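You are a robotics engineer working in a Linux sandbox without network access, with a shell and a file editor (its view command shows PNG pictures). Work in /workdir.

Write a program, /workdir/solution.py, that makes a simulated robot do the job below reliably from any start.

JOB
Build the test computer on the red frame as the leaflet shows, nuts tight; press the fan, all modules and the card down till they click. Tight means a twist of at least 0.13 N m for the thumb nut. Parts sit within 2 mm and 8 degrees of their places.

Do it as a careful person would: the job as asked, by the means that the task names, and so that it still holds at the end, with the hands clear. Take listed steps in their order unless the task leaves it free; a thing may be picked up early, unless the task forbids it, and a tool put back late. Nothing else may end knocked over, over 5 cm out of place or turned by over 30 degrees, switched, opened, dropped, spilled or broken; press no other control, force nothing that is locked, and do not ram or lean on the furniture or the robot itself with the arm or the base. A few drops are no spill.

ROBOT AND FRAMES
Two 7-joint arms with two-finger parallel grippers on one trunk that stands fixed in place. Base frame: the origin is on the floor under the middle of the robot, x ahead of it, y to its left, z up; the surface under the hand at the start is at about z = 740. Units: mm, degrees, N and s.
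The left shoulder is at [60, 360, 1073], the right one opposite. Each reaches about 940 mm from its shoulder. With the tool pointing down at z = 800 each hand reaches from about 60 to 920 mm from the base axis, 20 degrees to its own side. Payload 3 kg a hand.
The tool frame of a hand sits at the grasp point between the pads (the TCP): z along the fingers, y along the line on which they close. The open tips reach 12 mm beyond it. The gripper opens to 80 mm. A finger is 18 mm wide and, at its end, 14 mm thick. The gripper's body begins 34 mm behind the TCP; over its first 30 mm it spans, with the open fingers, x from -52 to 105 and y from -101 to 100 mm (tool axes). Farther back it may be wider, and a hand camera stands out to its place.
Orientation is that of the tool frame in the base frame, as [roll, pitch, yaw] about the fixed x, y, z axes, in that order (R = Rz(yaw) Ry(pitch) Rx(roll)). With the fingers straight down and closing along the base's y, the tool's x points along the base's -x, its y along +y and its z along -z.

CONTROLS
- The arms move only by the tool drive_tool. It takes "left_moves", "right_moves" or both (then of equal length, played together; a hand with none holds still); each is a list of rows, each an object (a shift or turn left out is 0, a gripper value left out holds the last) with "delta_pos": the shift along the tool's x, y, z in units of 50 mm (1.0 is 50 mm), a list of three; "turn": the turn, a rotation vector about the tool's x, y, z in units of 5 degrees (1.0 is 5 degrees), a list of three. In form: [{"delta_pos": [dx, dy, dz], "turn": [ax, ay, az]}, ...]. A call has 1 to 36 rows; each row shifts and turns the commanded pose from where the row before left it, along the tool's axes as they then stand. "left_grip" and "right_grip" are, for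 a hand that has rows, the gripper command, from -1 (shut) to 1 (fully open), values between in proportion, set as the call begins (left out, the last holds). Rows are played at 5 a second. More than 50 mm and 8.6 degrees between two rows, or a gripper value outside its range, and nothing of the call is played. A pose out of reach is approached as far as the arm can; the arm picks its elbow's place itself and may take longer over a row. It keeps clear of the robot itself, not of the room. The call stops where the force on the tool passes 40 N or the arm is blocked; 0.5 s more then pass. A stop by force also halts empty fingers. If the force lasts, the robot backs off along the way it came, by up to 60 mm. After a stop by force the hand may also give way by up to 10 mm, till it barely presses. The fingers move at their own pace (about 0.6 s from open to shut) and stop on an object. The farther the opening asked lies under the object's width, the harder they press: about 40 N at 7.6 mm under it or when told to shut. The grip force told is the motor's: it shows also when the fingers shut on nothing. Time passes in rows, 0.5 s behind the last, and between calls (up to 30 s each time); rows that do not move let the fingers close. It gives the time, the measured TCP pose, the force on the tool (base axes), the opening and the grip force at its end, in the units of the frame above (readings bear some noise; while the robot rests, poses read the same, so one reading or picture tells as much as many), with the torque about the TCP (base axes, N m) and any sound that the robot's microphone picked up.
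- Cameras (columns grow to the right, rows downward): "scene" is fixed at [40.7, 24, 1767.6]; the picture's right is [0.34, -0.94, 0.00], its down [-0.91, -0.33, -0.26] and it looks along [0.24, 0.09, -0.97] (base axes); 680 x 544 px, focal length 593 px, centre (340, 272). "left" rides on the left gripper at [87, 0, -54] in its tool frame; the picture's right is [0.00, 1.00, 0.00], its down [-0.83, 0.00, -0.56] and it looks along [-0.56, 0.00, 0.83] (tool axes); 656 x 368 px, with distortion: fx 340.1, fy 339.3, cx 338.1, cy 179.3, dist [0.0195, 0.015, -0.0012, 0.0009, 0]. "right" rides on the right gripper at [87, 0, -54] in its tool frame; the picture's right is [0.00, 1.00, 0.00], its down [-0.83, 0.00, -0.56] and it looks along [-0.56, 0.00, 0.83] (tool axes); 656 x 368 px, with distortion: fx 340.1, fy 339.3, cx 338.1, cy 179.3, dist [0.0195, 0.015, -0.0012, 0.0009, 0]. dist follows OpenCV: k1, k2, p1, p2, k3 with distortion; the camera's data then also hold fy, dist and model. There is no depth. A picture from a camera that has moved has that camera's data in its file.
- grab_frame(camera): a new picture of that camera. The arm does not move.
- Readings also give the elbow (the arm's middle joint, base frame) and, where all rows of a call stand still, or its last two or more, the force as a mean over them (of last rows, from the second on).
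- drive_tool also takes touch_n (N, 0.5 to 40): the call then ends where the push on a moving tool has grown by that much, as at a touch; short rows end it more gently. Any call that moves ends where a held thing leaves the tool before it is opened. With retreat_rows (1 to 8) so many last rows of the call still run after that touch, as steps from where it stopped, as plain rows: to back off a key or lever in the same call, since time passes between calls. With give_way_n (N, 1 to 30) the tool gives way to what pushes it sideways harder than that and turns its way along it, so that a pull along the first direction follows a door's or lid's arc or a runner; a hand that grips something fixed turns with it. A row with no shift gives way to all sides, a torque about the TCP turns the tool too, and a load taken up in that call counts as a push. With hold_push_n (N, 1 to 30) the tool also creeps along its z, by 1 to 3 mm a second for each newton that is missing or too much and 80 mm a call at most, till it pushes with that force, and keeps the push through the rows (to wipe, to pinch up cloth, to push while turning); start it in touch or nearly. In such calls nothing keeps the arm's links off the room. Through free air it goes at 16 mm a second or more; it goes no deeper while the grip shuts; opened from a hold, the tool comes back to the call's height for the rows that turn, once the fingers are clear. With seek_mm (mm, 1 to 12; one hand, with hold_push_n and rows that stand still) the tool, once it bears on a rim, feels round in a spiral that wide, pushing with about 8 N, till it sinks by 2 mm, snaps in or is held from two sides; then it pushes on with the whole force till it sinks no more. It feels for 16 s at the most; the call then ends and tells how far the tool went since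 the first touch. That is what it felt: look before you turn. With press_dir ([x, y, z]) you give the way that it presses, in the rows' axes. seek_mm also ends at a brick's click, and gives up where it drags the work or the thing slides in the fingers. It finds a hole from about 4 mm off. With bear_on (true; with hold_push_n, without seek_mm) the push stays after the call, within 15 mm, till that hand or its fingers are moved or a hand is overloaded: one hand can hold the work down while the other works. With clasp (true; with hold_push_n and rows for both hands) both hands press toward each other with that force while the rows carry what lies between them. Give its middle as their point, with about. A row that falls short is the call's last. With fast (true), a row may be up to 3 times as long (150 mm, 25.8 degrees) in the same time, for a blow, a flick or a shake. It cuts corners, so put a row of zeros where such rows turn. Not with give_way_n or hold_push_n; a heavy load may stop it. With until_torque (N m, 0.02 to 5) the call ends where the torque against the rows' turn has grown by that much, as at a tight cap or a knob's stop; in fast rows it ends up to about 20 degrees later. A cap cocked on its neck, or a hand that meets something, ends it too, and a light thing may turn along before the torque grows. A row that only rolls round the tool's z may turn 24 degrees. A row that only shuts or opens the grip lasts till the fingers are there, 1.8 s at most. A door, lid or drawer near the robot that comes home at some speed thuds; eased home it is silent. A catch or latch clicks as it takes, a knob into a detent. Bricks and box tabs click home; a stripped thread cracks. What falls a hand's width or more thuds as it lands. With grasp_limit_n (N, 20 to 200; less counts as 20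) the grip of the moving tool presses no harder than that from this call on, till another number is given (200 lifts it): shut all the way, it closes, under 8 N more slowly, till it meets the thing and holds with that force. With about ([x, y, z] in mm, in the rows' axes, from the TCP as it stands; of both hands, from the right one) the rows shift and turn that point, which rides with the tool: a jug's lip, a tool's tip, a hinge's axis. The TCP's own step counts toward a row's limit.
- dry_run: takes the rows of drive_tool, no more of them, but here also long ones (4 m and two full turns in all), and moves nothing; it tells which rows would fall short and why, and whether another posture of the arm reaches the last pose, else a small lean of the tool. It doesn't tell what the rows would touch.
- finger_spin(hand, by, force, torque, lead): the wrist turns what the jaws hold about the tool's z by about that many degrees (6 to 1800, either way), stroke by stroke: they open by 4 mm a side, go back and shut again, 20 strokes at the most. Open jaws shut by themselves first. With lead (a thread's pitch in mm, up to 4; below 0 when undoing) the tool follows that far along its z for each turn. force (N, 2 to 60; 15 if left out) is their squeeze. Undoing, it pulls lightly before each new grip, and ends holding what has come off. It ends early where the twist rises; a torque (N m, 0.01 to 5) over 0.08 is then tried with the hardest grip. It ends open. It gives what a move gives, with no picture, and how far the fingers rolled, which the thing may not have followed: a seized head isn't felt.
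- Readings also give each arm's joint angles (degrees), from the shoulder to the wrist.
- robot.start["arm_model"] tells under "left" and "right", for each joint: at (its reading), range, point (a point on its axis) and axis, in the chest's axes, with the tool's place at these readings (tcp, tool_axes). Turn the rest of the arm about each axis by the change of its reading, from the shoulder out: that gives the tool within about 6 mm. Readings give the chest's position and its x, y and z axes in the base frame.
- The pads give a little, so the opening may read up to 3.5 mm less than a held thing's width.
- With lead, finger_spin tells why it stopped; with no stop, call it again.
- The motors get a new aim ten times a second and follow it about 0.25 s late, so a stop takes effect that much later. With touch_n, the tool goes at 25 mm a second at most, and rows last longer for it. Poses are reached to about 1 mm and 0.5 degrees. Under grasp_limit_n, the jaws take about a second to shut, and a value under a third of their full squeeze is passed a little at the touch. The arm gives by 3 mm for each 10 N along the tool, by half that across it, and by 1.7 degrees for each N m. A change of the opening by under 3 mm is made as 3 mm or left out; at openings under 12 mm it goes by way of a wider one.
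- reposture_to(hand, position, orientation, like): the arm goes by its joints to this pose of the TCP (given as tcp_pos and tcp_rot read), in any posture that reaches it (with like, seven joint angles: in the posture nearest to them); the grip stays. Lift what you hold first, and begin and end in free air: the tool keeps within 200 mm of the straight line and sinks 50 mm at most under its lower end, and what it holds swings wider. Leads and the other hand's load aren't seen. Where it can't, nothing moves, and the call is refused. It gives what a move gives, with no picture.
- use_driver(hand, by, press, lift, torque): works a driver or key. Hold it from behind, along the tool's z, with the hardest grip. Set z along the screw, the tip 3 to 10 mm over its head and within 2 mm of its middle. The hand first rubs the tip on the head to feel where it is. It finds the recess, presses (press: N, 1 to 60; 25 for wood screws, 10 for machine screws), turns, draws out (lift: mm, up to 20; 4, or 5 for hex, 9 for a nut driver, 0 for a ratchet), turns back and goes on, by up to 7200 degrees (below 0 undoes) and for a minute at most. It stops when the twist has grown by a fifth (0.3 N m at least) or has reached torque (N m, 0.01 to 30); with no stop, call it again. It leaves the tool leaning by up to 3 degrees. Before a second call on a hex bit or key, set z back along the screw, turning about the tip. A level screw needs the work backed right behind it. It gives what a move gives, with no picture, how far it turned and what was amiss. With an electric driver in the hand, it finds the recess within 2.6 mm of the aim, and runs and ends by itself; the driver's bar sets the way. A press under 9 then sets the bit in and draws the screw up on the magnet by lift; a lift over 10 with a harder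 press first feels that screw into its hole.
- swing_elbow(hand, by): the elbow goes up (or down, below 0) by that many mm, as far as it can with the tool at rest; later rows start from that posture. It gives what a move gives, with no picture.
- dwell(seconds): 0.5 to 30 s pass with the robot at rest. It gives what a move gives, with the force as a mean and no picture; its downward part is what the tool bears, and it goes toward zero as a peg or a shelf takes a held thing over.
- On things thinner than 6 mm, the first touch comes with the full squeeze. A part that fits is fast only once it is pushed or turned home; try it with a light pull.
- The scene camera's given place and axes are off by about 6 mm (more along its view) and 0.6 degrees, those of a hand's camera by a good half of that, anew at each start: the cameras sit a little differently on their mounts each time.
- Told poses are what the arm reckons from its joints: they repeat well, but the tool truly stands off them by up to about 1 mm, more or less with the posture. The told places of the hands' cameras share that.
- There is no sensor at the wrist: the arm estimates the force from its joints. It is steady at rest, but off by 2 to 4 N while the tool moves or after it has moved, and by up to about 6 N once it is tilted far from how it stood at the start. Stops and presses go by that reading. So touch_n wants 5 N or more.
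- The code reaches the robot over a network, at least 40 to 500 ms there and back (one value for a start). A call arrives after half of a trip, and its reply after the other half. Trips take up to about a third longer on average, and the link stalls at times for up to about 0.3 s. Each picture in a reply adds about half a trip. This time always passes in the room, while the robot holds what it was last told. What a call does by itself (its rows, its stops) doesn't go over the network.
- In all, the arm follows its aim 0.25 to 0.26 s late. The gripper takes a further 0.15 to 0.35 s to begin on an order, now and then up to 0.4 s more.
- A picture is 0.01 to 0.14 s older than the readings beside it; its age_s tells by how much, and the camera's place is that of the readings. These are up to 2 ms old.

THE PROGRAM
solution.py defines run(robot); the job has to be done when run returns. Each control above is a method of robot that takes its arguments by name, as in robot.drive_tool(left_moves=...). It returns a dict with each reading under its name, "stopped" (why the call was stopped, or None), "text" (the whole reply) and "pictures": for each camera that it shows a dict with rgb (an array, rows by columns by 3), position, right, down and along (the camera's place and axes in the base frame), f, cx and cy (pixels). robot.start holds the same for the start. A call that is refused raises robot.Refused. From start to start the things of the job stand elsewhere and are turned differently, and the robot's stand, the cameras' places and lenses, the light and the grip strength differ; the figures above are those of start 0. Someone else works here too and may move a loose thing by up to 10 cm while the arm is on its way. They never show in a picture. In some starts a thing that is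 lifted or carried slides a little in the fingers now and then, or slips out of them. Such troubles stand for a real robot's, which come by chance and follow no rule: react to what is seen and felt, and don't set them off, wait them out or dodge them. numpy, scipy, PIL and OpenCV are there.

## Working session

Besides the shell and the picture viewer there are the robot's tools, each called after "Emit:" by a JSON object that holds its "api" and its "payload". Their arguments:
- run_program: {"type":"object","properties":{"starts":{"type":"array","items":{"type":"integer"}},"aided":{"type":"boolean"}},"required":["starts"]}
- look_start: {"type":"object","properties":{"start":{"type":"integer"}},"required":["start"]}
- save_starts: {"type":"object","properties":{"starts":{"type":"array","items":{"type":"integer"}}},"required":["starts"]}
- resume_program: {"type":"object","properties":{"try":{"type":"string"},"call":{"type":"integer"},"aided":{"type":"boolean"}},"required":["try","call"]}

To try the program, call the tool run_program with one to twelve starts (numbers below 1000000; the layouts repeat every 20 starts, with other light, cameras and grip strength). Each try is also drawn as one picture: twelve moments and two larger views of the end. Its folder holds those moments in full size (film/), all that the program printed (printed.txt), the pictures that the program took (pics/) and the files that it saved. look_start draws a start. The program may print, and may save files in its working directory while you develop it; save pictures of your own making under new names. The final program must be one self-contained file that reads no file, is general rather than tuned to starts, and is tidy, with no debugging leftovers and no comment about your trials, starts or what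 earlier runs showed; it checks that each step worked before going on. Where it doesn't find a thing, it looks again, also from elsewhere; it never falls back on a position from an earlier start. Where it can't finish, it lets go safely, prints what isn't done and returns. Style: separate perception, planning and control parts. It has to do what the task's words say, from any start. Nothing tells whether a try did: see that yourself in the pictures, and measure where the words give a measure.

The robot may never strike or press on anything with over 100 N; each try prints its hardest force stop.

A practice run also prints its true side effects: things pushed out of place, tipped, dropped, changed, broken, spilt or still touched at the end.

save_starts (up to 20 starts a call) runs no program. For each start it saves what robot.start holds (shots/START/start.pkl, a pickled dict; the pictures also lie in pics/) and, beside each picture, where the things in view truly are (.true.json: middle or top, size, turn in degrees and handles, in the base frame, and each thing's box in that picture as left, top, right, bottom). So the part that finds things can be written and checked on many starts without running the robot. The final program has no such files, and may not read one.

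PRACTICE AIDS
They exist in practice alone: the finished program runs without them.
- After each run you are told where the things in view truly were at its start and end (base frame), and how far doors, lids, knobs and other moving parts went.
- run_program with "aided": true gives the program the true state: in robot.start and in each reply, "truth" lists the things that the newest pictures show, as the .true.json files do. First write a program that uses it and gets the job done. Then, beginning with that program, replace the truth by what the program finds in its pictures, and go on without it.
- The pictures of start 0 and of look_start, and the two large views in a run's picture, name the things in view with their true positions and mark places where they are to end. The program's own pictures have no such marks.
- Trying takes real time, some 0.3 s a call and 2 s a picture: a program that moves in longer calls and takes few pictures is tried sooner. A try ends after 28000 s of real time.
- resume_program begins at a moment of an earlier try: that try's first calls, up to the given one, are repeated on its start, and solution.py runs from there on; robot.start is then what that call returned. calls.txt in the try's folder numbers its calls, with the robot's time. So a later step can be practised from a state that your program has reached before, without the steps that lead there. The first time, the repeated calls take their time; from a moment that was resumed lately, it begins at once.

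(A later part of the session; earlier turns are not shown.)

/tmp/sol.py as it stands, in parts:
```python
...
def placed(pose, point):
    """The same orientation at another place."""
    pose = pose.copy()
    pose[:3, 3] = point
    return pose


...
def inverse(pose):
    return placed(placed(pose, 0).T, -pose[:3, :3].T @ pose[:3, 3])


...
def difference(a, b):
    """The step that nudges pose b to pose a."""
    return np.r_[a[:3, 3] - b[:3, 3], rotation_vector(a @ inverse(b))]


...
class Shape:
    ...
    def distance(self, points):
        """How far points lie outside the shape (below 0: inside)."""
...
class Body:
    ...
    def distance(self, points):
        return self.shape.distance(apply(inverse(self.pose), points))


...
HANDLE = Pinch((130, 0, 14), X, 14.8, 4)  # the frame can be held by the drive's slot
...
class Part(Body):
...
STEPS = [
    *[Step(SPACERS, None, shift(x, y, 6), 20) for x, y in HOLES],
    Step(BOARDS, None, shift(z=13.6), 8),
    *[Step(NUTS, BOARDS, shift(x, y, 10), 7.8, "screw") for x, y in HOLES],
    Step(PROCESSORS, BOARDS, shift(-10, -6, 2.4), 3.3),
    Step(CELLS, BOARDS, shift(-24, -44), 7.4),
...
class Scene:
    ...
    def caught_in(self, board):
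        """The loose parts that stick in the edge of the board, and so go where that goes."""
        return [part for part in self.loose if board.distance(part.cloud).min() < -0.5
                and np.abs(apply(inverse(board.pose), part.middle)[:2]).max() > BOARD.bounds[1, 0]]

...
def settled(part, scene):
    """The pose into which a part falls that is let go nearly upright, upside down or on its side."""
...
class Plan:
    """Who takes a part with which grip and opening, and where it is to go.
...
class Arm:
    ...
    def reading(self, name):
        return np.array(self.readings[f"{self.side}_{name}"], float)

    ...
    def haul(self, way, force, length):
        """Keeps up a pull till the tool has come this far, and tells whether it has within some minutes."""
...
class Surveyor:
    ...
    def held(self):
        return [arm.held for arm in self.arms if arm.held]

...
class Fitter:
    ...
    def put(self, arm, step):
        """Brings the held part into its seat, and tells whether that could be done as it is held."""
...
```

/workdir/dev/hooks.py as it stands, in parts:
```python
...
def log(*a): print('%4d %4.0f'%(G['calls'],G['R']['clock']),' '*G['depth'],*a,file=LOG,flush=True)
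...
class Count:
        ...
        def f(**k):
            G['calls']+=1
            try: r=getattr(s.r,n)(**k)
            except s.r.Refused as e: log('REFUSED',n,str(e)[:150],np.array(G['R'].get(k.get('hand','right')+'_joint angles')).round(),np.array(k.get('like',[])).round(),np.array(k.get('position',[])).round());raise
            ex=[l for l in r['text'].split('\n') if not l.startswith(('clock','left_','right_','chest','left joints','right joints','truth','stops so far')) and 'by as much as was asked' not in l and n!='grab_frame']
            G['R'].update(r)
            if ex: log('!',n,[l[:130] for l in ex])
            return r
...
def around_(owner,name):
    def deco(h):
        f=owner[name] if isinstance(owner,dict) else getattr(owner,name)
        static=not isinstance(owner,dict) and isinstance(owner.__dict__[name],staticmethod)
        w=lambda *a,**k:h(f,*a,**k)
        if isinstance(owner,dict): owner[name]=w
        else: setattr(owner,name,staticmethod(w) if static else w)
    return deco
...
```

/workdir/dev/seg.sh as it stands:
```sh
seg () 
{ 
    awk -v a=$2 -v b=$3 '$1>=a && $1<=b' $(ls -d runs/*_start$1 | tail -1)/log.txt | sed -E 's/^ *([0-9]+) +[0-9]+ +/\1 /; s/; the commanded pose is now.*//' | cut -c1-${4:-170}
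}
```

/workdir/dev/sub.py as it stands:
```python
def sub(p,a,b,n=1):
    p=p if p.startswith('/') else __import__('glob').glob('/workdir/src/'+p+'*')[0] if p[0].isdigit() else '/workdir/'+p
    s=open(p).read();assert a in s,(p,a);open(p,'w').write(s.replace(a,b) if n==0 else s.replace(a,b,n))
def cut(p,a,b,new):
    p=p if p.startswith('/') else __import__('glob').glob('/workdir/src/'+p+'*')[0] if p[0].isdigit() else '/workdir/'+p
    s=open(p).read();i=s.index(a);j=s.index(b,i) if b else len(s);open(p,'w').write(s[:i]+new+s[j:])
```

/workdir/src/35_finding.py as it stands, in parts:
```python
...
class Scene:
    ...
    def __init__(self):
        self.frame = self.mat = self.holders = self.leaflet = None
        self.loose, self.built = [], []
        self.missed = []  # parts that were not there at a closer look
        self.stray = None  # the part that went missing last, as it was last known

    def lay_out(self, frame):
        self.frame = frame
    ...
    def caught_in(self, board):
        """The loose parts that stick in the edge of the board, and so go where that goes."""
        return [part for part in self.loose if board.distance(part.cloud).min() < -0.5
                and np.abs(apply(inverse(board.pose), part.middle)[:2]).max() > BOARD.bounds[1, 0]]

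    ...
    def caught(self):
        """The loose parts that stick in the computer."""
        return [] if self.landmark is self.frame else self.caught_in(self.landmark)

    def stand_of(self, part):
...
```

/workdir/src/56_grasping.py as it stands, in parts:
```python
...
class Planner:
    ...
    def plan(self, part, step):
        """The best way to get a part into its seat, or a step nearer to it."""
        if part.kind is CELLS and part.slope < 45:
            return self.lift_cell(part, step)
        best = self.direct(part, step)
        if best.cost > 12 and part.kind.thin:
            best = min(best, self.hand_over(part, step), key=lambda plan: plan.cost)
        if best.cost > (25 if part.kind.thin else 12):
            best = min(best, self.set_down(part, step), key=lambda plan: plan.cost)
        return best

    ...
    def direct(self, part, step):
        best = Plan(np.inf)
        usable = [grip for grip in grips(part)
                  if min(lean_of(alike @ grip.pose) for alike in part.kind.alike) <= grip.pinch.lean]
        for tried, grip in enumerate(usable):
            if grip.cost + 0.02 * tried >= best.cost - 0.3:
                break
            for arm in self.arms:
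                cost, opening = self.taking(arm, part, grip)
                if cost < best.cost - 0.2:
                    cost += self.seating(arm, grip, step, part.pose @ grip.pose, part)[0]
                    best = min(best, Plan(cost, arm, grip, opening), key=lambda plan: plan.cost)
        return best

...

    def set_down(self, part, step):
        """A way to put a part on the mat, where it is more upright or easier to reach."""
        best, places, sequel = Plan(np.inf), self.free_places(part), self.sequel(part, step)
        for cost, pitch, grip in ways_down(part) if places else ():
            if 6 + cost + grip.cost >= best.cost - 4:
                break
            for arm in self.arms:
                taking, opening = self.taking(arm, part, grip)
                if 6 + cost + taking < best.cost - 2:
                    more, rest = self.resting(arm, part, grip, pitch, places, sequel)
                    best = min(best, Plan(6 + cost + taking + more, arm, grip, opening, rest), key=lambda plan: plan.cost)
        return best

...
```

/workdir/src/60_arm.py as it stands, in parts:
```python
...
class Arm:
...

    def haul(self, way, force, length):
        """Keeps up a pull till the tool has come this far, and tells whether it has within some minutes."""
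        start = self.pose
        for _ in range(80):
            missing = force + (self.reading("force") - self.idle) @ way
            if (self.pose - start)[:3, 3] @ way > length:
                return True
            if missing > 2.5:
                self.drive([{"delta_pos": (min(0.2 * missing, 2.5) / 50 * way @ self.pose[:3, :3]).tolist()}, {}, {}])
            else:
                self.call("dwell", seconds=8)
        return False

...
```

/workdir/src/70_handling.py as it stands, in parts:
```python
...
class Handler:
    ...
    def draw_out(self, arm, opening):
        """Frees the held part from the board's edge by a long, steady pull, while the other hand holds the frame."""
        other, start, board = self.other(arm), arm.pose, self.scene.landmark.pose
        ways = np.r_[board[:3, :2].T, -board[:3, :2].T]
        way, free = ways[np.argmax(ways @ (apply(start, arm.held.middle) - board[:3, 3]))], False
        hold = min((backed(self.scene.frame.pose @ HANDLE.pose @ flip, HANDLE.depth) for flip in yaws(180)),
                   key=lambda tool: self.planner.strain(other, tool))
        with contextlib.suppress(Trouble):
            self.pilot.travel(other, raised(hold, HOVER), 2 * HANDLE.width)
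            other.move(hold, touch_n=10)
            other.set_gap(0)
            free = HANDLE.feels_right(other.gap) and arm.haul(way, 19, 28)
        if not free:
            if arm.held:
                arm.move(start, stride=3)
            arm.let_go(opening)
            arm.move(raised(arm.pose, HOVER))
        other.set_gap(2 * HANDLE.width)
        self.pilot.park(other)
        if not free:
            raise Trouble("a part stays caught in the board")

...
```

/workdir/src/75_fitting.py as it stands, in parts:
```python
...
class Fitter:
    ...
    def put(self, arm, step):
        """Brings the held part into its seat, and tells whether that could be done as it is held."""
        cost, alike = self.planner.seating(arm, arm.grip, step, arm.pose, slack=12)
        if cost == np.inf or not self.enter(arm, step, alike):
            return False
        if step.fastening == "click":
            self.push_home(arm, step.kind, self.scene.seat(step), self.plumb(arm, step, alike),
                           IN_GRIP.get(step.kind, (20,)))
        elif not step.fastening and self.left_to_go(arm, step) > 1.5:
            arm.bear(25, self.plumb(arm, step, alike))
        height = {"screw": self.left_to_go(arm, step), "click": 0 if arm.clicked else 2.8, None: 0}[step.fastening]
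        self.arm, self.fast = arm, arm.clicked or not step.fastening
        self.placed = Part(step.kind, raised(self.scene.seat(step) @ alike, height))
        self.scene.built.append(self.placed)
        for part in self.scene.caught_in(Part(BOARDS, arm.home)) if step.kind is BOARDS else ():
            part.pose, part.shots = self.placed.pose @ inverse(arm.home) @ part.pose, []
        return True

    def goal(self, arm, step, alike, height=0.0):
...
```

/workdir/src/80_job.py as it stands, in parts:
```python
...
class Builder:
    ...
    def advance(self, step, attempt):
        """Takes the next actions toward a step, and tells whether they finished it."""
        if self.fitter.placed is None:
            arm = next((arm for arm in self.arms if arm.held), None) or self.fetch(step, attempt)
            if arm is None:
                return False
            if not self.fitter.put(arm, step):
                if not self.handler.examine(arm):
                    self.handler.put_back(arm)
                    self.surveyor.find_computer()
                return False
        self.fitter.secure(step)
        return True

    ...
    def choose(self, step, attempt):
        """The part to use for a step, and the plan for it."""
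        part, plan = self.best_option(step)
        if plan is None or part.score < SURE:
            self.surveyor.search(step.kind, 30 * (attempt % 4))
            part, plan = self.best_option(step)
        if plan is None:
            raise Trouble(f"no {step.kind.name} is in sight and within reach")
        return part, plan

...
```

```bash
cd /workdir && cat > dev/e.py <<'EOF'
from sub import *
sub('35','''        self.stray = None  # the part that went missing last, as it was last known
''','''        self.stray = None  # the part that went missing last, as it was last known
        self.dragged = set()  # the kinds of part that have come along with the board
''')
sub('35','''board.distance(part.cloud).min() < -0.5''','''board.distance(part.cloud).min() < 0.8''')
sub('35','''        """The loose parts that stick in the computer."""
        return [] if self.landmark is self.frame else self.caught_in(self.landmark)
''','''        """The loose parts that have come along with the board and still stick in it."""
        return [part for part in self.caught_in(self.landmark) if part.kind in self.dragged] if self.dragged else []
''')
sub('75','''            part.pose, part.shots = self.placed.pose @ inverse(arm.home) @ part.pose, []
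''','''            part.pose, part.shots = self.placed.pose @ inverse(arm.home) @ part.pose, []
            self.scene.dragged.add(part.kind)
''')
sub('56','''    def set_down(self, part, step):
        """A way to put a part on the mat, where it is more upright or easier to reach."""
''','''    def drawing_out(self, part):
        """A way to put a caught part on the mat, which leaves the frame's handle to the hand on that side."""
        handle = (self.scene.frame.pose @ HANDLE.pose)[:3, 3]
        arm = max(self.arms, key=lambda arm: (part.middle - handle) @ arm.kinematics.shoulder)
        self.failed = []
        return self.set_down(part, next(step for step in STEPS if step.kind is part.kind), [arm])

    def set_down(self, part, step, arms):
        """A way to put a part on the mat, where it is more upright or easier to reach."""
''')
sub('56','''                break
            for arm in self.arms:
                taking, opening = self.taking(arm, part, grip)
                if 6 + cost''','''                break
            for arm in arms:
                taking, opening = self.taking(arm, part, grip)
                if 6 + cost''')
sub('56','''self.set_down(part, step), key''','''self.set_down(part, step, self.arms), key''')
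sub('80','''        """The part to use for a step, and the plan for it."""
''','''        """The part to take next, and the plan for it; a caught one goes first, before it works its way farther in."""
        for part in self.scene.caught:
            plan = self.planner.drawing_out(part) if attempt < 3 or part.kind is step.kind else Plan(np.inf)
            if plan.arm:
                return part, plan
''')
sub('80','''            if not self.fitter.put(arm, step):
''','''            if arm.held.kind is not step.kind or not self.fitter.put(arm, step):
''')
sub('70','''        if not free:
            if arm.held:
''','''        if free:
            arm.home = settled(Part(arm.held.kind, arm.pose @ arm.held.pose), self.scene)
            self.scene.dragged.discard(arm.held.kind)
        else:
            if arm.held:
''')
sub('70','arm.haul(way, 19, 28)','arm.haul(way, (18, 26), 28)')
sub('60','''    def haul(self, way, force, length):
        """Keeps up a pull till the tool has come this far, and tells whether it has within some minutes."""
        start = self.pose
        for _ in range(80):
''','''    def haul(self, way, forces, length):
        """Keeps up a pull that grows from one force to another, and tells whether the tool has come this far by it."""
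        start = self.pose
        for force in np.linspace(*forces, 80):
''')
EOF
dev/py dev/e.py
cat > dev/x_out.py <<'EOF'
@around_(Arm,'haul')
def _(f,arm,way,force,length):
    p=G['haul']=arm.pose;G['hn']=0
    try: r=f(arm,way,force,length)
    finally: G['haul']=None
    log('HAUL',r,difference(arm.pose,p));return r
@around_(Arm,'call')
def _(f,arm,control,**k):
    r=f(arm,control,**k)
    if G.get('haul') is not None:
        G['hn']+=1
        if G['hn']%5==0:
            T={t['name'][:4]:np.array(t['centre']) for t in G['R'].get('truth') or []}
            log('  h',(arm.pose-G['haul'])[:3,3],arm.reading('force')-arm.idle,'gap',arm.gap,T.get('blue'),T.get('proc',0)-T.get('blue',0))
    return r
EOF
dev/mk SCREW=0 LAST=5 DUMP=0 EXTRA=dev/x_out.py
```

```text
(no output)
```

Emit:
{"api": "run_program", "payload": {"starts": [305,325,345,302], "aided": true}}

```text
start 305: the program ran to its end; ended at 447 s after 223 calls; force stops 0; side effects: none; picture: runs/054_start305/film.png
truly, at the start (base frame, mm): nylon spacer middle [399.0, 122.0, 754.0], turned -44.0 degrees; nylon spacer middle [338.0, 243.0, 754.0], turned 6.0 degrees; nylon spacer middle [353.0, 191.0, 754.0], turned -54.0 degrees; nylon spacer middle [339.0, -88.0, 754.0], turned 141.0 degrees; blue main board middle [483.0, 388.0, 772.0], turned -14.0 degrees; processor middle [391.0, 410.0, 758.0], turned -85.0 degrees; alloy heat sink middle [325.0, 81.0, 762.0], turned 28.0 degrees; test drive middle [566.0, -182.0, 783.0], turned -90.0 degrees; clock cell middle [516.0, -225.0, 758.0], turned 0.0 degrees; thumb nut middle [352.0, -212.0, 755.0], turned 94.0 degrees; thumb nut middle [398.0, -26.0, 755.0], turned 109.0 degrees; thumb nut middle [486.0,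 -161.0, 755.0], turned 164.0 degrees; thumb nut middle [323.0, -245.0, 749.0], turned -94.0 degrees; cooler fan middle [406.0, -214.0, 755.0], turned 97.0 degrees; green memory module middle [561.0, -80.0, 764.0], turned 0.0 degrees; green memory module middle [561.0, -126.0, 764.0], turned 0.0 degrees
truly, at the end (base frame, mm): nylon spacer middle [604.0, 207.0, 764.0], turned -44.0 degrees; nylon spacer middle [448.0, 208.0, 764.0], turned 11.0 degrees; nylon spacer middle [448.0, 52.0, 764.0], turned 137.0 degrees; blue main board middle [526.0, 130.0, 785.0], turned -90.0 degrees; processor middle [416.0, 293.0, 750.0], turned -60.0 degrees; alloy heat sink middle [324.0, 81.0, 762.0], turned 28.0 degrees; test drive middle [566.0, -182.0, 783.0], turned -90.0 degrees; clock cell middle [516.0, -224.0, 758.0], turned 0.0 degrees; thumb nut middle [352.0, -212.0, 755.0], turned 94.0 degrees; thumb nut middle [604.0, 207.0, 783.0], turned 167.0 degrees; thumb nut middle [486.0, -161.0, 755.0], turned 164.0 degrees; thumb nut middle [323.0, -245.0, 749.0], turned -94.0 degrees; cooler fan middle [406.0, -214.0, 755.0], turned 97.0 degrees; green memory module middle [561.0, -79.0, 764.0], turned 0.0 degrees; green memory module middle [561.0, -126.0, 764.0], turned 0.0 degrees; power module middle [373.0, -138.0, 768.0], turned -90.0 degrees

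start 325: the program ran to its end; ended at 505 s after 234 calls; force stops 0; side effects: none; picture: runs/054_start325/film.png
truly, at the start (base frame, mm): nylon spacer middle [399.0, 122.0, 754.0], turned -44.0 degrees; nylon spacer middle [338.0, 243.0, 754.0], turned 6.0 degrees; nylon spacer middle [353.0, 191.0, 754.0], turned -54.0 degrees; nylon spacer middle [339.0, -88.0, 754.0], turned 141.0 degrees; blue main board middle [483.0, 388.0, 772.0], turned -14.0 degrees; processor middle [391.0, 410.0, 758.0], turned -85.0 degrees; alloy heat sink middle [324.0, 81.0, 762.0], turned 28.0 degrees; test drive middle [566.0, -182.0, 783.0], turned -90.0 degrees; clock cell middle [516.0, -225.0, 758.0], turned 0.0 degrees; thumb nut middle [352.0, -212.0, 755.0], turned 94.0 degrees; thumb nut middle [398.0, -26.0, 755.0], turned 109.0 degrees; thumb nut middle [486.0, -161.0, 755.0], turned 164.0 degrees; thumb nut middle [323.0, -245.0, 749.0], turned -94.0 degrees; cooler fan middle [406.0, -214.0, 755.0], turned 97.0 degrees; green memory module middle [561.0, -80.0, 764.0], turned 0.0 degrees; green memory module middle [561.0, -126.0, 764.0], turned 0.0 degrees
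truly, at the end (base frame, mm): nylon spacer middle [603.0, 53.0, 764.0], turned -39.0 degrees; nylon spacer middle [447.0, 53.0, 764.0], turned 129.0 degrees; blue main board middle [525.0, 131.0, 785.0], turned -90.0 degrees; processor middle [415.0, 293.0, 750.0], turned -60.0 degrees; alloy heat sink middle [324.0, 81.0, 762.0], turned 28.0 degrees; test drive middle [566.0, -182.0, 783.0], turned -90.0 degrees; clock cell middle [516.0, -224.0, 758.0], turned 0.0 degrees; thumb nut middle [352.0, -212.0, 755.0], turned 94.0 degrees; thumb nut middle [603.0, 209.0, 783.0], turned 143.0 degrees; thumb nut middle [486.0, -161.0, 755.0], turned 164.0 degrees; thumb nut middle [323.0, -245.0, 749.0], turned -94.0 degrees; cooler fan middle [406.0, -214.0, 755.0], turned 97.0 degrees; green memory module middle [561.0, -80.0, 764.0], turned 0.0 degrees; green memory module middle [561.0, -126.0, 764.0], turned 0.0 degrees; power module middle [373.0, -138.0, 768.0], turned -90.0 degrees; network card middle [659.0, -140.0, 748.0], turned -113.0 degrees

start 345: the program ran to its end; ended at 456 s after 237 calls; force stops 0; side effects: none; picture: runs/054_start345/film.png
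truly, at the start (base frame, mm): nylon spacer middle [399.0, 122.0, 754.0], turned -44.0 degrees; nylon spacer middle [338.0, 243.0, 754.0], turned 6.0 degrees; nylon spacer middle [353.0, 191.0, 754.0], turned -54.0 degrees; nylon spacer middle [339.0, -88.0, 754.0], turned 141.0 degrees; blue main board middle [483.0, 388.0, 772.0], turned -14.0 degrees; processor middle [391.0, 410.0, 758.0], turned -85.0 degrees; alloy heat sink middle [325.0, 81.0, 762.0], turned 28.0 degrees; test drive middle [566.0, -182.0, 783.0], turned -90.0 degrees; clock cell middle [516.0, -225.0, 758.0], turned 0.0 degrees; thumb nut middle [352.0, -212.0, 755.0], turned 94.0 degrees; thumb nut middle [398.0, -26.0, 755.0], turned 109.0 degrees; thumb nut middle [486.0, -161.0, 755.0], turned 164.0 degrees; thumb nut middle [323.0, -245.0, 749.0], turned -94.0 degrees; cooler fan middle [406.0, -214.0, 755.0], turned 97.0 degrees; green memory module middle [561.0, -80.0, 764.0], turned 0.0 degrees; green memory module middle [561.0, -126.0, 764.0], turned 0.0 degrees
truly, at the end (base frame, mm): nylon spacer middle [603.0, 53.0, 764.0], turned -67.0 degrees; nylon spacer middle [447.0, 54.0, 764.0], turned 148.0 degrees; blue main board middle [526.0, 132.0, 785.0], turned -90.0 degrees; processor middle [418.0, 293.0, 750.0], turned -60.0 degrees; alloy heat sink middle [324.0, 81.0, 762.0], turned 28.0 degrees; test drive middle [566.0, -182.0, 783.0], turned -90.0 degrees; clock cell middle [516.0, -225.0, 758.0], turned 0.0 degrees; thumb nut middle [352.0, -212.0, 755.0], turned 94.0 degrees; thumb nut middle [396.0, -119.0, 755.0], turned 159.0 degrees; thumb nut middle [604.0, 210.0, 783.0], turned 116.0 degrees; thumb nut middle [323.0, -245.0, 749.0], turned -94.0 degrees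; cooler fan middle [406.0, -214.0, 755.0], turned 97.0 degrees; green memory module middle [561.0, -79.0, 764.0], turned 0.0 degrees; green memory module middle [561.0, -126.0, 764.0], turned 0.0 degrees; power module middle [373.0, -138.0, 768.0], turned -90.0 degrees; network card middle [659.0, -140.0, 748.0], turned -113.0 degrees

start 302: the program ran to its end; ended at 307 s after 169 calls; force stops 0; side effects: none; picture: runs/054_start302/film.png
truly, at the start (base frame, mm): nylon spacer middle [394.0, 205.0, 754.0], turned 81.0 degrees; nylon spacer middle [294.0, -103.0, 754.0], turned -37.0 degrees; nylon spacer middle [295.0, 268.0, 754.0], turned 69.0 degrees; nylon spacer middle [610.0, -4.0, 746.0], turned -109.0 degrees; blue main board middle [588.0, 384.0, 766.0], turned 0.0 degrees; processor middle [341.0, 360.0, 757.0], turned -85.0 degrees; alloy heat sink middle [346.0, 272.0, 763.0], turned -93.0 degrees; test drive middle [516.0, -232.0, 783.0], turned -90.0 degrees; clock cell middle [466.0, -275.0, 758.0], turned 0.0 degrees; thumb nut middle [272.0, -160.0, 749.0], turned -91.0 degrees; thumb nut middle [354.0, 181.0, 755.0], turned -28.0 degrees; thumb nut middle [471.0, -313.0, 747.0], turned 83.0 degrees; thumb nut middle [328.0, 26.0, 755.0], turned 53.0 degrees; cooler fan middle [400.0, -279.0, 755.0], turned 19.0 degrees; green memory module middle [511.0, -130.0, 764.0], turned 0.0 degrees; green memory module middle [511.0, -176.0, 764.0], turned 0.0 degrees
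truly, at the end (base frame, mm): nylon spacer middle [398.0, -1.0, 764.0], turned 58.0 degrees; nylon spacer middle [554.0, -1.0, 764.0], turned -116.0 degrees; blue main board middle [477.0, 77.0, 785.0], turned -90.0 degrees; processor middle [341.0, 360.0, 757.0], turned -85.0 degrees; alloy heat sink middle [346.0, 272.0, 763.0], turned -93.0 degrees; test drive middle [516.0, -232.0, 783.0], turned -90.0 degrees; clock cell middle [466.0, -275.0, 758.0], turned 0.0 degrees; thumb nut middle [272.0, -160.0, 749.0], turned -91.0 degrees; thumb nut middle [555.0, 155.0, 783.0], turned 2.0 degrees; thumb nut middle [471.0, -313.0, 747.0], turned 83.0 degrees; thumb nut middle [328.0, 26.0, 755.0], turned 53.0 degrees; cooler fan middle [400.0, -279.0, 755.0], turned 19.0 degrees; green memory module middle [511.0, -130.0, 764.0], turned 0.0 degrees; green memory module middle [511.0, -176.0, 764.0], turned 0.0 degrees; power module middle [323.0, -188.0, 768.0], turned -90.0 degrees; network card middle [274.0, -264.0, 750.0], turned 80.0 degrees
```

```bash
cd /workdir; for s in 305 325 345; do grep -A40 "=== step 5" runs/054_start$s/log.txt | grep -v "held\|base\|reloc" | cut -c1-150 | head -16; grep TROUBLE runs/054_start$s/log.txt; done; grep TROUBLE runs/054_start302/log.txt
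```

```text
 137  242  === step 5 thumb nut real 338
 137  242   take processor [524.5 222.4 769. ] t1 left cost 13.9 lean 8 open 51 rest 
 147  270   closed gap 36.3 [-0.2  0.1 -1.4] F [-1.4  2.1  0.3]
 156  286     h [-0.5  2.6  0. ] [  2.  -15.7   0.6] gap 36.3 [526. 129. 785.] [ -1.  96. -15.]
 161  306     h [-0.4  4.3 -0.2] [  2.1 -15.5   0.6] gap 36.3 [526. 130. 785.] [ -1.  97. -15.]
 166  327     h [-0.4  5.8 -0.2] [  2.4 -17.    0.6] gap 36.3 [526. 130. 785.] [ -1.  98. -15.]
 171  341     h [-0.5  8.5 -0.1] [  2.3 -16.6   0.1] gap 36.3 [526. 131. 785.] [ -1.  99. -14.]
 176  354     h [-0.1 12.1  1. ] [  0.3 -19.7  -0.7] gap 36.3 [526. 132. 785.] [  0. 102. -14.]
 181  375     h [ 0.1 22.6  0.6] [-0.3 -2.4  0.4] gap 36.3 [526. 130. 785.] [  0. 114. -14.]
 184  379   HAUL True [-0.2 29.2  0.   0.2 -0.2  0.1]
 194  400   touch_down 1 left -24.6 (-187.9 87.3|-1.8 3.4 -0.14)  -> left -32.8 (-188.0 87.3|-1.8 3.1 -0.15) F[-1.4  1.1  4.6] gap 36.3
 196  403   take nut [398.3 -25.9 755.3] t0 left cost 0.3 lean 0 open 33  
 208  423   closed gap 18.7 [ 0.4 -0.1 -0.3] F [-0.9 -0.6  1.4]
 217  439   touch_down 1 left 11.2 (-0.0 0.2|0.4 -0.3 -0.03)  -> left 4.1 (0.1 -0.1|0.3 -0.3 -0.13) F[-1.  -0.6  1.1] gap 18.7
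 221  443   sits False 0.72 [0.2 0.2 2.8] t0.2 TRUE[-0.2 -0.9  4. ] t0 y167.0
 223  447  END real 1001
 154  306  === step 5 thumb nut real 390
 154  306   take processor [525.7 223.1 769. ] t1 left cost 14.1 lean 7 open 51 rest 
 164  334   closed gap 36.1 [-0.6  0.1 -0.3] F [0.1 0.  1.5]
 173  351     h [-0.1  3.3  0.1] [ -0.4 -13.   -2.6] gap 36.1 [525. 131. 785.] [ -1.  96. -15.]
 178  366     h [-0.5  6.4 -0.1] [ -0.5 -14.   -2.1] gap 36.1 [525. 133. 785.] [ -1.  97. -15.]
 183  388     h [-0.4  8.4  0. ] [ -1.1 -15.8  -1.7] gap 36.1 [525. 133. 785.] [ -1.  99. -15.]
 188  403     h [-0.1 12.2  0.8] [ -1.8 -16.7  -1.7] gap 36.1 [525. 134. 785.] [  0. 101. -14.]
 193  418     h [ 0.1 14.7  0.8] [ -1.6 -18.7  -1.7] gap 36.1 [525. 134. 785.] [  0. 103. -14.]
 197  431   HAUL True [ 0.  29.9  0.6  0.2 -0.3 -0. ]
 207  452   touch_down 1 left -23.2 (-190.8 86.1|-3.7 6.7 0.25)  -> left -31.7 (-190.4 85.8|-3.7 6.3 0.23) F[-1.7  0.4  4.1] gap 36.1
 209  456   take nut [398.4 -25.9 755.2] t0 left cost 0.2 lean 0 open 33  
 218  474   closed gap 17.9 [-0.  -0.3 -0.2] F [ 1.4 -0.6 -0.2]
 228  494   touch_down 1 left 11.1 (-0.0 -0.3|-0.2 0.1 0.25)  -> left 3.9 (-0.2 0.1|-0.2 0.1 0.25) F[ 0.1  0.2 -0.3] gap 17.9
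 232  499   sits False 0.68 [0.3 0.2 3. ] t0.2 TRUE[-0.7 -0.8  3.9] t0 y143.0
 234  505  END real 985
 147  246  === step 5 thumb nut real 329
 147  246   take processor [525.6 222.9 769.1] t1 left cost 13.5 lean 7 open 51 rest 
 157  270   closed gap 36.1 [-0.5 -0.1 -2.5] F [-0.7  0.1 -1.1]
 166  284     h [0.6 4.5 0.2] [  0.8 -14.7  -1.3] gap 36.1 [526. 131. 785.] [  0.  96. -15.]
 171  290     h [0.4 5.9 0.3] [ -0.3 -17.4  -1.3] gap 36.1 [526. 132. 785.] [ -1.  97. -15.]
 176  311     h [-0.3  8.4  0.2] [ -0.3 -18.2  -1.1] gap 36.1 [525. 134. 785.] [  0.  97. -15.]
 181  340     h [ 0.1 12.7  0.2] [ -1.3 -12.5  -0.6] gap 36.1 [526. 134. 785.] [ -1. 101. -15.]
 186  353     h [ 0.5 14.5  1.2] [ -2.2 -16.4  -0.6] gap 36.1 [526. 134. 785.] [  0. 103. -14.]
 191  366     h [ 0.3 26.7  0.7] [ 0.6 -1.1  0.2] gap 36.1 [526. 132. 785.] [  0. 117. -15.]
 192  368   HAUL True [ 1.2 28.7  0.3  0.1 -0.1  0.3]
 202  389   touch_down 1 left -25.0 (-187.9 87.0|-2.0 3.0 0.24)  -> left -32.2 (-188.1 87.0|-2.0 2.7 0.13) F[-2.  -0.2  1.5] gap 36.1
 204  391   take nut [398.4 -26.  755. ] t0 left cost 0.2 lean 0 open 33  
 208  400   TROUBLE Lost the thumb nut is not where it was seen
 214  408   stock - [] + nut(395,-118 t0 s69) n 18
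 214  408   take nut [ 486.1 -161.5  755. ] t0 left cost 1.8 lean 7 open 33  
 222  428   closed gap 18.6 [ 0.2 -0.1 -0.6] F [-1.  -1.2 -1.5]
 208  400   TROUBLE Lost the thumb nut is not where it was seen
```

```bash
cd /workdir && for s in 300 301 303 304 306 307 309 311 315 317; do echo "$s: $(tail -1 runs/053_start$s/log.txt)"; grep -B3 "TROUBLE" runs/053_start$s/log.txt | grep -v "^--" | cut -c1-175; done
```

```text
300:  743 1634  END real 3174
  76  191   reloc spacer 0.88 [0.  0.1 0.  0.  0.  0. ] t0 TRUE[-0.9 -0.5  0.2] t0 y-26.0
  78  195   closed gap 10.5 [ 0.4 -0.  -0.3] F [-1.7  2.7  1.8]
  79  196   ! drive_tool ["left hand out of reach, approached as far as the arm can: row 5 (row 5: the arm would meet the robot's body; short by 4.0 mm and 0"]
  79  196   TROUBLE Trouble the left hand was stopped on its way
  80  196   held 0.52 [-0.1  0.  -0.1  0.   0.2  0. ] [-2.6  0.  13.5]  
  81  198   ! drive_tool ['left hand out of reach, approached as far as the arm can: row 1 (row 1: joint 4 at its end (1 is at the shoulder); short by 38.0 m']
  81  198   TROUBLE Trouble the left hand was stopped on its way
  82  198   held 0.52 [ 0.   0.  -0.  -0.   0.1 -0. ] [-2.6  0.  13.5]  
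  83  200   ! drive_tool ['left hand out of reach, approached as far as the arm can: row 1 (row 1: joint 4 at its end (1 is at the shoulder); short by 30.0 m']
  83  200   TROUBLE Trouble the left hand was stopped on its way
  84  200   held 0.53 [ 0.  -0.  -0.1 -0.   0.1 -0. ] [-2.5  0.  13.4]  
  85  201   ! drive_tool ['left hand out of reach, approached as far as the arm can: row 1 (row 1: joint 4 at its end (1 is at the shoulder); short by 34.0 m']
  85  201   TROUBLE Trouble the left hand was stopped on its way
301:  778 1744  END real 3233
 245  652   reloc nut 0.53 [0.1 0.  0.  0.  0.  0. ] t0 TRUE[-0.2 -1.   0.1] t0 y141.0
 252  661   closed gap 17.9 [ 0.4 -0.4 -0.2] F [-0.1 -0.2  0.1]
 253  663   ! drive_tool ['stopped in row 6 (right hand): the held thing left the tool; the commanded pose is now the measured one']
 253  663   TROUBLE Lost the thumb nut is no longer in the hand
303:  915 2250  END real 4972
  20   38   take spacer [220.7 123.3 745.9] t0 left cost 3.3 lean 7 open 25  
  24   78   reloc spacer 0.77 [ 0.3 -0.6  0.   0.   0.  -0. ] t0 TRUE[0.  0.3 0.1] t0 y34.0
  26   83   reloc spacer 0.04 [ 0. -0.  0.  0.  0.  0.] t0 TRUE[-12.   48.3   0.1] t0 y34.0
  26   83   TROUBLE Lost the spacer is not where it was seen
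304:  941 1829  END real 3607
 113  192  === step 4 board real 475
 121  203   stock - ['sink'] + sink(374,372 t8 s70) n 17
 128  226   stock - [] +  n 17
 128  226   TROUBLE Trouble no board is in sight and within reach
 342  763   reloc nut 0.85 [-0.  0. -0.  0.  0.  0.] t0 TRUE[-0.1  0.3 -0.2] t0 y98.0
 346  768   closed gap 17.7 [-0.4  0.1 -0.4] F [ 0.1 -0.6  2.4]
 348  771   ! drive_tool ['stopped in row 3 (left hand): the held thing left the tool; the commanded pose is now the measured one']
 348  771   TROUBLE Lost the thumb nut is no longer in the hand
 516 1110   sits False 0.26 [-0.3 -0.3  4.2] t1.1 TRUE[-1.2 11.2  6.8] t13 y-89.0
 519 1114   base board 0.83 [-0.4 -0.2 -0.2 -0. ] total [-6.8  3.1 -0.1  1.2]
 519 1114   sits False 0.31 [-0.3  1.   0.5] t0.6 TRUE[-0.8 11.4  6.9] t13 y-89.0
 519 1114   TROUBLE Lost the heat sink does not sit in its seat
 663 1364   reloc module 0.60 [-0.1  0.1 -0.   0.2 -0.1  0. ] t0 TRUE[ 0.4  1.  -0.2] t0 y0.0
 665 1367   closed gap 4.6 [ 0.1 -0.3 -0. ] F [-0.3  1.5  2.1]
 666 1369   ! drive_tool ['stopped in row 5 (left hand): the held thing left the tool; the commanded pose is now the measured one']
 666 1369   TROUBLE Lost the memory module is no longer in the hand
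 677 1390   reloc module 0.68 [-0.1 -0.1 -0.1  0.1 -0.1 -0.1] t0 TRUE[ 1.   0.7 -0.2] t2 y0.0
 679 1394   closed gap 4.6 [-0.   0.3 -0. ] F [-1.5  0.3  0.9]
 680 1395   ! drive_tool ['stopped in row 6 (left hand): the held thing left the tool; the commanded pose is now the measured one']
 680 1395   TROUBLE Lost the memory module is no longer in the hand
 839 1658   closed gap 14.7 [-0.2 -0.3 -0.1] F [-2.4 -1.3  1.4]
 842 1661   REFUSED reposture_to it found no way there; nothing moved [ 70.  45.  -2.  77. -26.  89. -10.] [  18.   10.   12.  131.   68.   55. -195.] [460.   0. 948.]
 844 1668   ! reposture_to ['heard: thud', 'stopped (left hand): the held thing left the tool; the commanded pose is now the measured one']
 844 1668   TROUBLE Lost the card is no longer in the hand
306:  742 1481  END real 2729
307:  941 2174  END real 4862
  92  206   take spacer [ 221.6 -123.   745.8] t0 right cost 3.2 lean 7 open 25  
  96  216   reloc spacer 0.75 [ 0.2 -0.2 -0.   0.   0.   0. ] t0 TRUE[0.2 0.2 0.2] t0 y2.0
  97  218   ! drive_tool ['right hand out of reach, approached as far as the arm can: row 1 (row 1: joint 7 at its end (1 is at the shoulder); short by 28.0 ']
  97  218   TROUBLE Trouble the right hand was stopped on its way
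 350  927   REFUSED reposture_to it found no way there; nothing moved [ 50. -17.  -4. 144.  -1.  52.   1.] [ 11. -20.  43. 171. -62.  12. 115.] [269. -97. 883.]
 353  930   REFUSED reposture_to it found no way there; nothing moved [ 53. -17.  -1. 144.  -0.  52.   0.] [ 11. -20.  43. 171. -62.  12. 115.] [269. -97. 883.]
 357  939   ! drive_tool ["right hand out of reach, approached as far as the arm can: row 1 (row 1: the arm would meet the robot's body; short by 38.0 mm and"]
 357  939   TROUBLE Trouble the right hand was stopped on its way
309:  809 1934  END real 3637
311:  829 1589  END real 3082
315:  767 1635  END real 3205
 245  564  === step 7 thumb nut real 1067
 245  564   take nut [ 216.7 -172.4  746.7] t0 right cost 9.7 lean 14 open 33  
 249  585   ! drive_tool ['right hand out of reach, approached as far as the arm can: row 3 (row 3: joint 4 at its end (1 is at the shoulder); short by 23.0 ']
 249  585   TROUBLE Trouble the right hand was stopped on its way
 294  752  === step 8 thumb nut real 1362
 294  752   take nut [ 216.7 -172.4  746.7] t0 right cost 5.9 lean 14 open 33  
 297  763   ! drive_tool ['right hand out of reach, approached as far as the arm can: row 3 (row 3: joint 4 at its end (1 is at the shoulder); short by 23.0 ']
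 297  763   TROUBLE Trouble the right hand was stopped on its way
 360  999   reloc processor 0.77 [-0.5 -1.8  0.2  2.2 -3.2 -0.3] t3 TRUE[1.1 0.9 0.3] t0 y-150.0
 362 1002   reloc processor 0.64 [-0.1 -0.   0.2 -0.5  0.7  0.1] t2 TRUE[1.1 0.9 0.2] t0 y-150.0
 367 1009   closed gap 30.7 [ 2.  -0.1 24.8] F [-0.3 -1.3  1.8]
 367 1009   TROUBLE Lost the processor was missed by the fingers
317:  815 1735  END real 3259
 386  966   reloc processor 0.46 [-0.  -0.1 -0.  -0.8  0.1 -0.1] t2 TRUE[-0.2  0.  -0.5] t0 y-90.0
 388  969   ! drive_tool ['stopped in row 2 (left hand): the force on the tool passed its limit at 40 N (the readings are from after the stop); the commanded']
 391  973   closed gap 30.8 [-1.2 -0.4 24.2] F [-0.2 -1.6 -0.2]
 391  973   TROUBLE Lost the processor was missed by the fingers
 505 1178   reloc fan 0.80 [ 0.1  0.1 -0.2  0.1 -0.1 -0. ] t0 TRUE[-0.5 -0.3 -0.3] t0 y150.0
 508 1183   closed gap 49.0 [ 0.2 -0.1 -0. ] F [ 1.1  0.5 -0.9]
 511 1188   ! reposture_to ['heard: thud', 'stopped (right hand): the held thing left the tool; the commanded pose is now the measured one']
 511 1188   TROUBLE Lost the fan is no longer in the hand
 516 1194   stock - [] + fan(311,-62 t9 s71) n 18
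 516 1194   take fan [311.4 -62.2 761.2] t9 right cost 0.9 lean 9 open 63  
 519 1208   reloc fan 0.06 [ -7.4   2.1  -4.6  -0.3  28.3 -66.4] t18 TRUE[-24.6 -48.3  -1.3] t0 y150.0
 519 1208   TROUBLE Lost the fan is not where it was seen
```

```bash
cd /workdir && . dev/seg.sh; sed -n '/take spacer.*rest/,/=== step/p' runs/053_start300/log.txt | cut -c1-230 | head -40; echo; awk '$1>=495 && $1<=545' runs/053_start304/log.txt | cut -c1-200
```

```text
  70  150   take spacer [220.4 426.9 745.8] t0 left cost 16.3 lean 29 open 18 rest 
  74  187   reloc spacer 0.70 [ 0.5 -0.4  0.   0.   0.   0. ] t0 TRUE[-0.9 -0.4  0.2] t0 y-26.0
  76  191   reloc spacer 0.88 [0.  0.1 0.  0.  0.  0. ] t0 TRUE[-0.9 -0.5  0.2] t0 y-26.0
  78  195   closed gap 10.5 [ 0.4 -0.  -0.3] F [-1.7  2.7  1.8]
  79  196   ! drive_tool ["left hand out of reach, approached as far as the arm can: row 5 (row 5: the arm would meet the robot's body; short by 4.0 mm and 0"]
  79  196   TROUBLE Trouble the left hand was stopped on its way
  80  196   held 0.52 [-0.1  0.  -0.1  0.   0.2  0. ] [-2.6  0.  13.5]  
  81  198   ! drive_tool ['left hand out of reach, approached as far as the arm can: row 1 (row 1: joint 4 at its end (1 is at the shoulder); short by 38.0 m']
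  81  198   TROUBLE Trouble the left hand was stopped on its way
  82  198   held 0.52 [ 0.   0.  -0.  -0.   0.1 -0. ] [-2.6  0.  13.5]  
  83  200   ! drive_tool ['left hand out of reach, approached as far as the arm can: row 1 (row 1: joint 4 at its end (1 is at the shoulder); short by 30.0 m']
  83  200   TROUBLE Trouble the left hand was stopped on its way
  84  200   held 0.53 [ 0.  -0.  -0.1 -0.   0.1 -0. ] [-2.5  0.  13.4]  
  85  201   ! drive_tool ['left hand out of reach, approached as far as the arm can: row 1 (row 1: joint 4 at its end (1 is at the shoulder); short by 34.0 m']
  85  201   TROUBLE Trouble the left hand was stopped on its way
  86  201   held 0.52 [ 0.1  0.  -0.   0.   0.   0. ] [-2.5  0.1 13.4]  
  90  208   held 0.66 [ 0.1 -0.  -0.  -0.  -0.2 -0. ] [-2.4  0.  13.4]  
  90  208   base frame 0.65 [ 0.4 -0.3 -0.3 -0.2] total [ 1.  -0.7 -0.3 -0.2]
  92  212   held 0.63 [ 0.1 -0.  -0.1 -0.   0.  -0. ] [-2.3  0.  13.3]  
  92  212   base frame 0.77 [-0.6  0.2  0.1  0. ] total [ 0.4 -0.5 -0.3 -0.2]
  95  218   touch_down 1 left 22.8 (0.1 -0.1|-0.1 0.1 -0.01)  -> left 0.1 (0.3 -0.1|-0.1 0.0 -0.01) F[0.7 2.4 3.2] gap 10.5
  99  223   base frame 0.68 [ 1.  -0.3  0.6  0.1] total [ 1.4 -0.9  0.4 -0.1]
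  99  223   sits True 0.82 [-0.5  0.6 -0.1] t0.4 TRUE[-1.3  0.3 -0.5] t0 y-26.0
  99  223  === step 3 spacer real 633

 497 1084   SEEK 0.72 0.08 [-11.4   0.   -7.4  -0.   -4.7   0.1]
 497 1084   held 0.72 [-11.2   0.1  -7.4  -0.   -4.4   0.1] [-29.7   0.   16.2]  
 497 1084   base board 0.54 [ 0.2  3.7  0.  -0.3] total [-6.9  3.8 -0.4  1.3]
 501 1091   touch_down 1 left 12.0 (-0.9 -0.3|0.2 -0.0 -0.12)  -> left 6.0 (0.2 -0.7|0.2 -0.1 -0.12) F[ 0.1  1.6 -0.2] gap 48.8
 505 1096   bear 4 left 5.6 (-0.2 -0.9|-0.0 -0.2 -0.10) F[-3.3  1.5 24.2] gap 48.8
 512 1104   base board 0.55 [ 0.4 -0.6 -0.1  0.1] total [-6.5  3.2 -0.5  1.3]
 512 1104   sits False 0.30 [-1.1 -1.2 -1.4] t1.5 TRUE[-1.1 11.3  7.3] t13 y-89.0
 516 1110   base board 0.71 [ 0.1  0.1  0.5 -0.1] total [-6.3  3.3  0.1  1.2]
 516 1110   sits False 0.26 [-0.3 -0.3  4.2] t1.1 TRUE[-1.2 11.2  6.8] t13 y-89.0
 519 1114   base board 0.83 [-0.4 -0.2 -0.2 -0. ] total [-6.8  3.1 -0.1  1.2]
 519 1114   sits False 0.31 [-0.3  1.   0.5] t0.6 TRUE[-0.8 11.4  6.9] t13 y-89.0
 519 1114   TROUBLE Lost the heat sink does not sit in its seat
 523 1120   stock - [] + sink(562,206 t2 s57) n 18
 529 1136   stock - ['sink'] + sink(562,205 t7 s47) n 18
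 529 1136   take sink [562.4 205.7 798.4] t7 left cost 0.4 lean 0 open 63  
 531 1152   reloc sink 0.64 [-0.7  1.6  4.2 17.   2.  -0.4] t9 TRUE[-0.2  0.3 -1.6] t13 y-89.0
 531 1152   take sink [562.2 202.7 802.6] t9 left cost 0.3 lean 9 open 63  
 533 1157   reloc sink 0.74 [ 0.4  0.5 -1.4  3.1 -0.8  0.5] t12 TRUE[-0.4  0.6 -0. ] t13 y-89.0
 535 1160   reloc sink 0.74 [-0.1 -0.2 -0.1 -0.2  0.1 -0.1] t12 TRUE[-0.4  0.7  0.1] t13 y-89.0
 537 1164   closed gap 49.2 [-0.3  0.4 -0.2] F [-1.2  0.8  0.6]
 540 1167   held 0.76 [-0.3  0.  -0.1 -0.   0.3  0.1] [-0.6  0.  28.6]  
 540 1167   base board 0.72 [ 0.1  0.  -0.  -0. ] total [-6.6  3.2 -0.1  1.2]
 542 1170   held 0.67 [ 0.1  0.  -0.  -0.  -0.1 -0. ] [-0.6  0.1 28.6]  
 542 1170   base board 0.62 [ 0.2 -0.2  0.3  0.1] total [-6.4  3.   0.2  1.2]
 544 1175   touch_down 1 left 12.2 (-0.2 0.2|-0.1 0.1 0.25)  -> left -0.4 (0.3 0.2|-0.2 0.0 0.15) F[-2.6  2.4 10.1] gap 49.2
```

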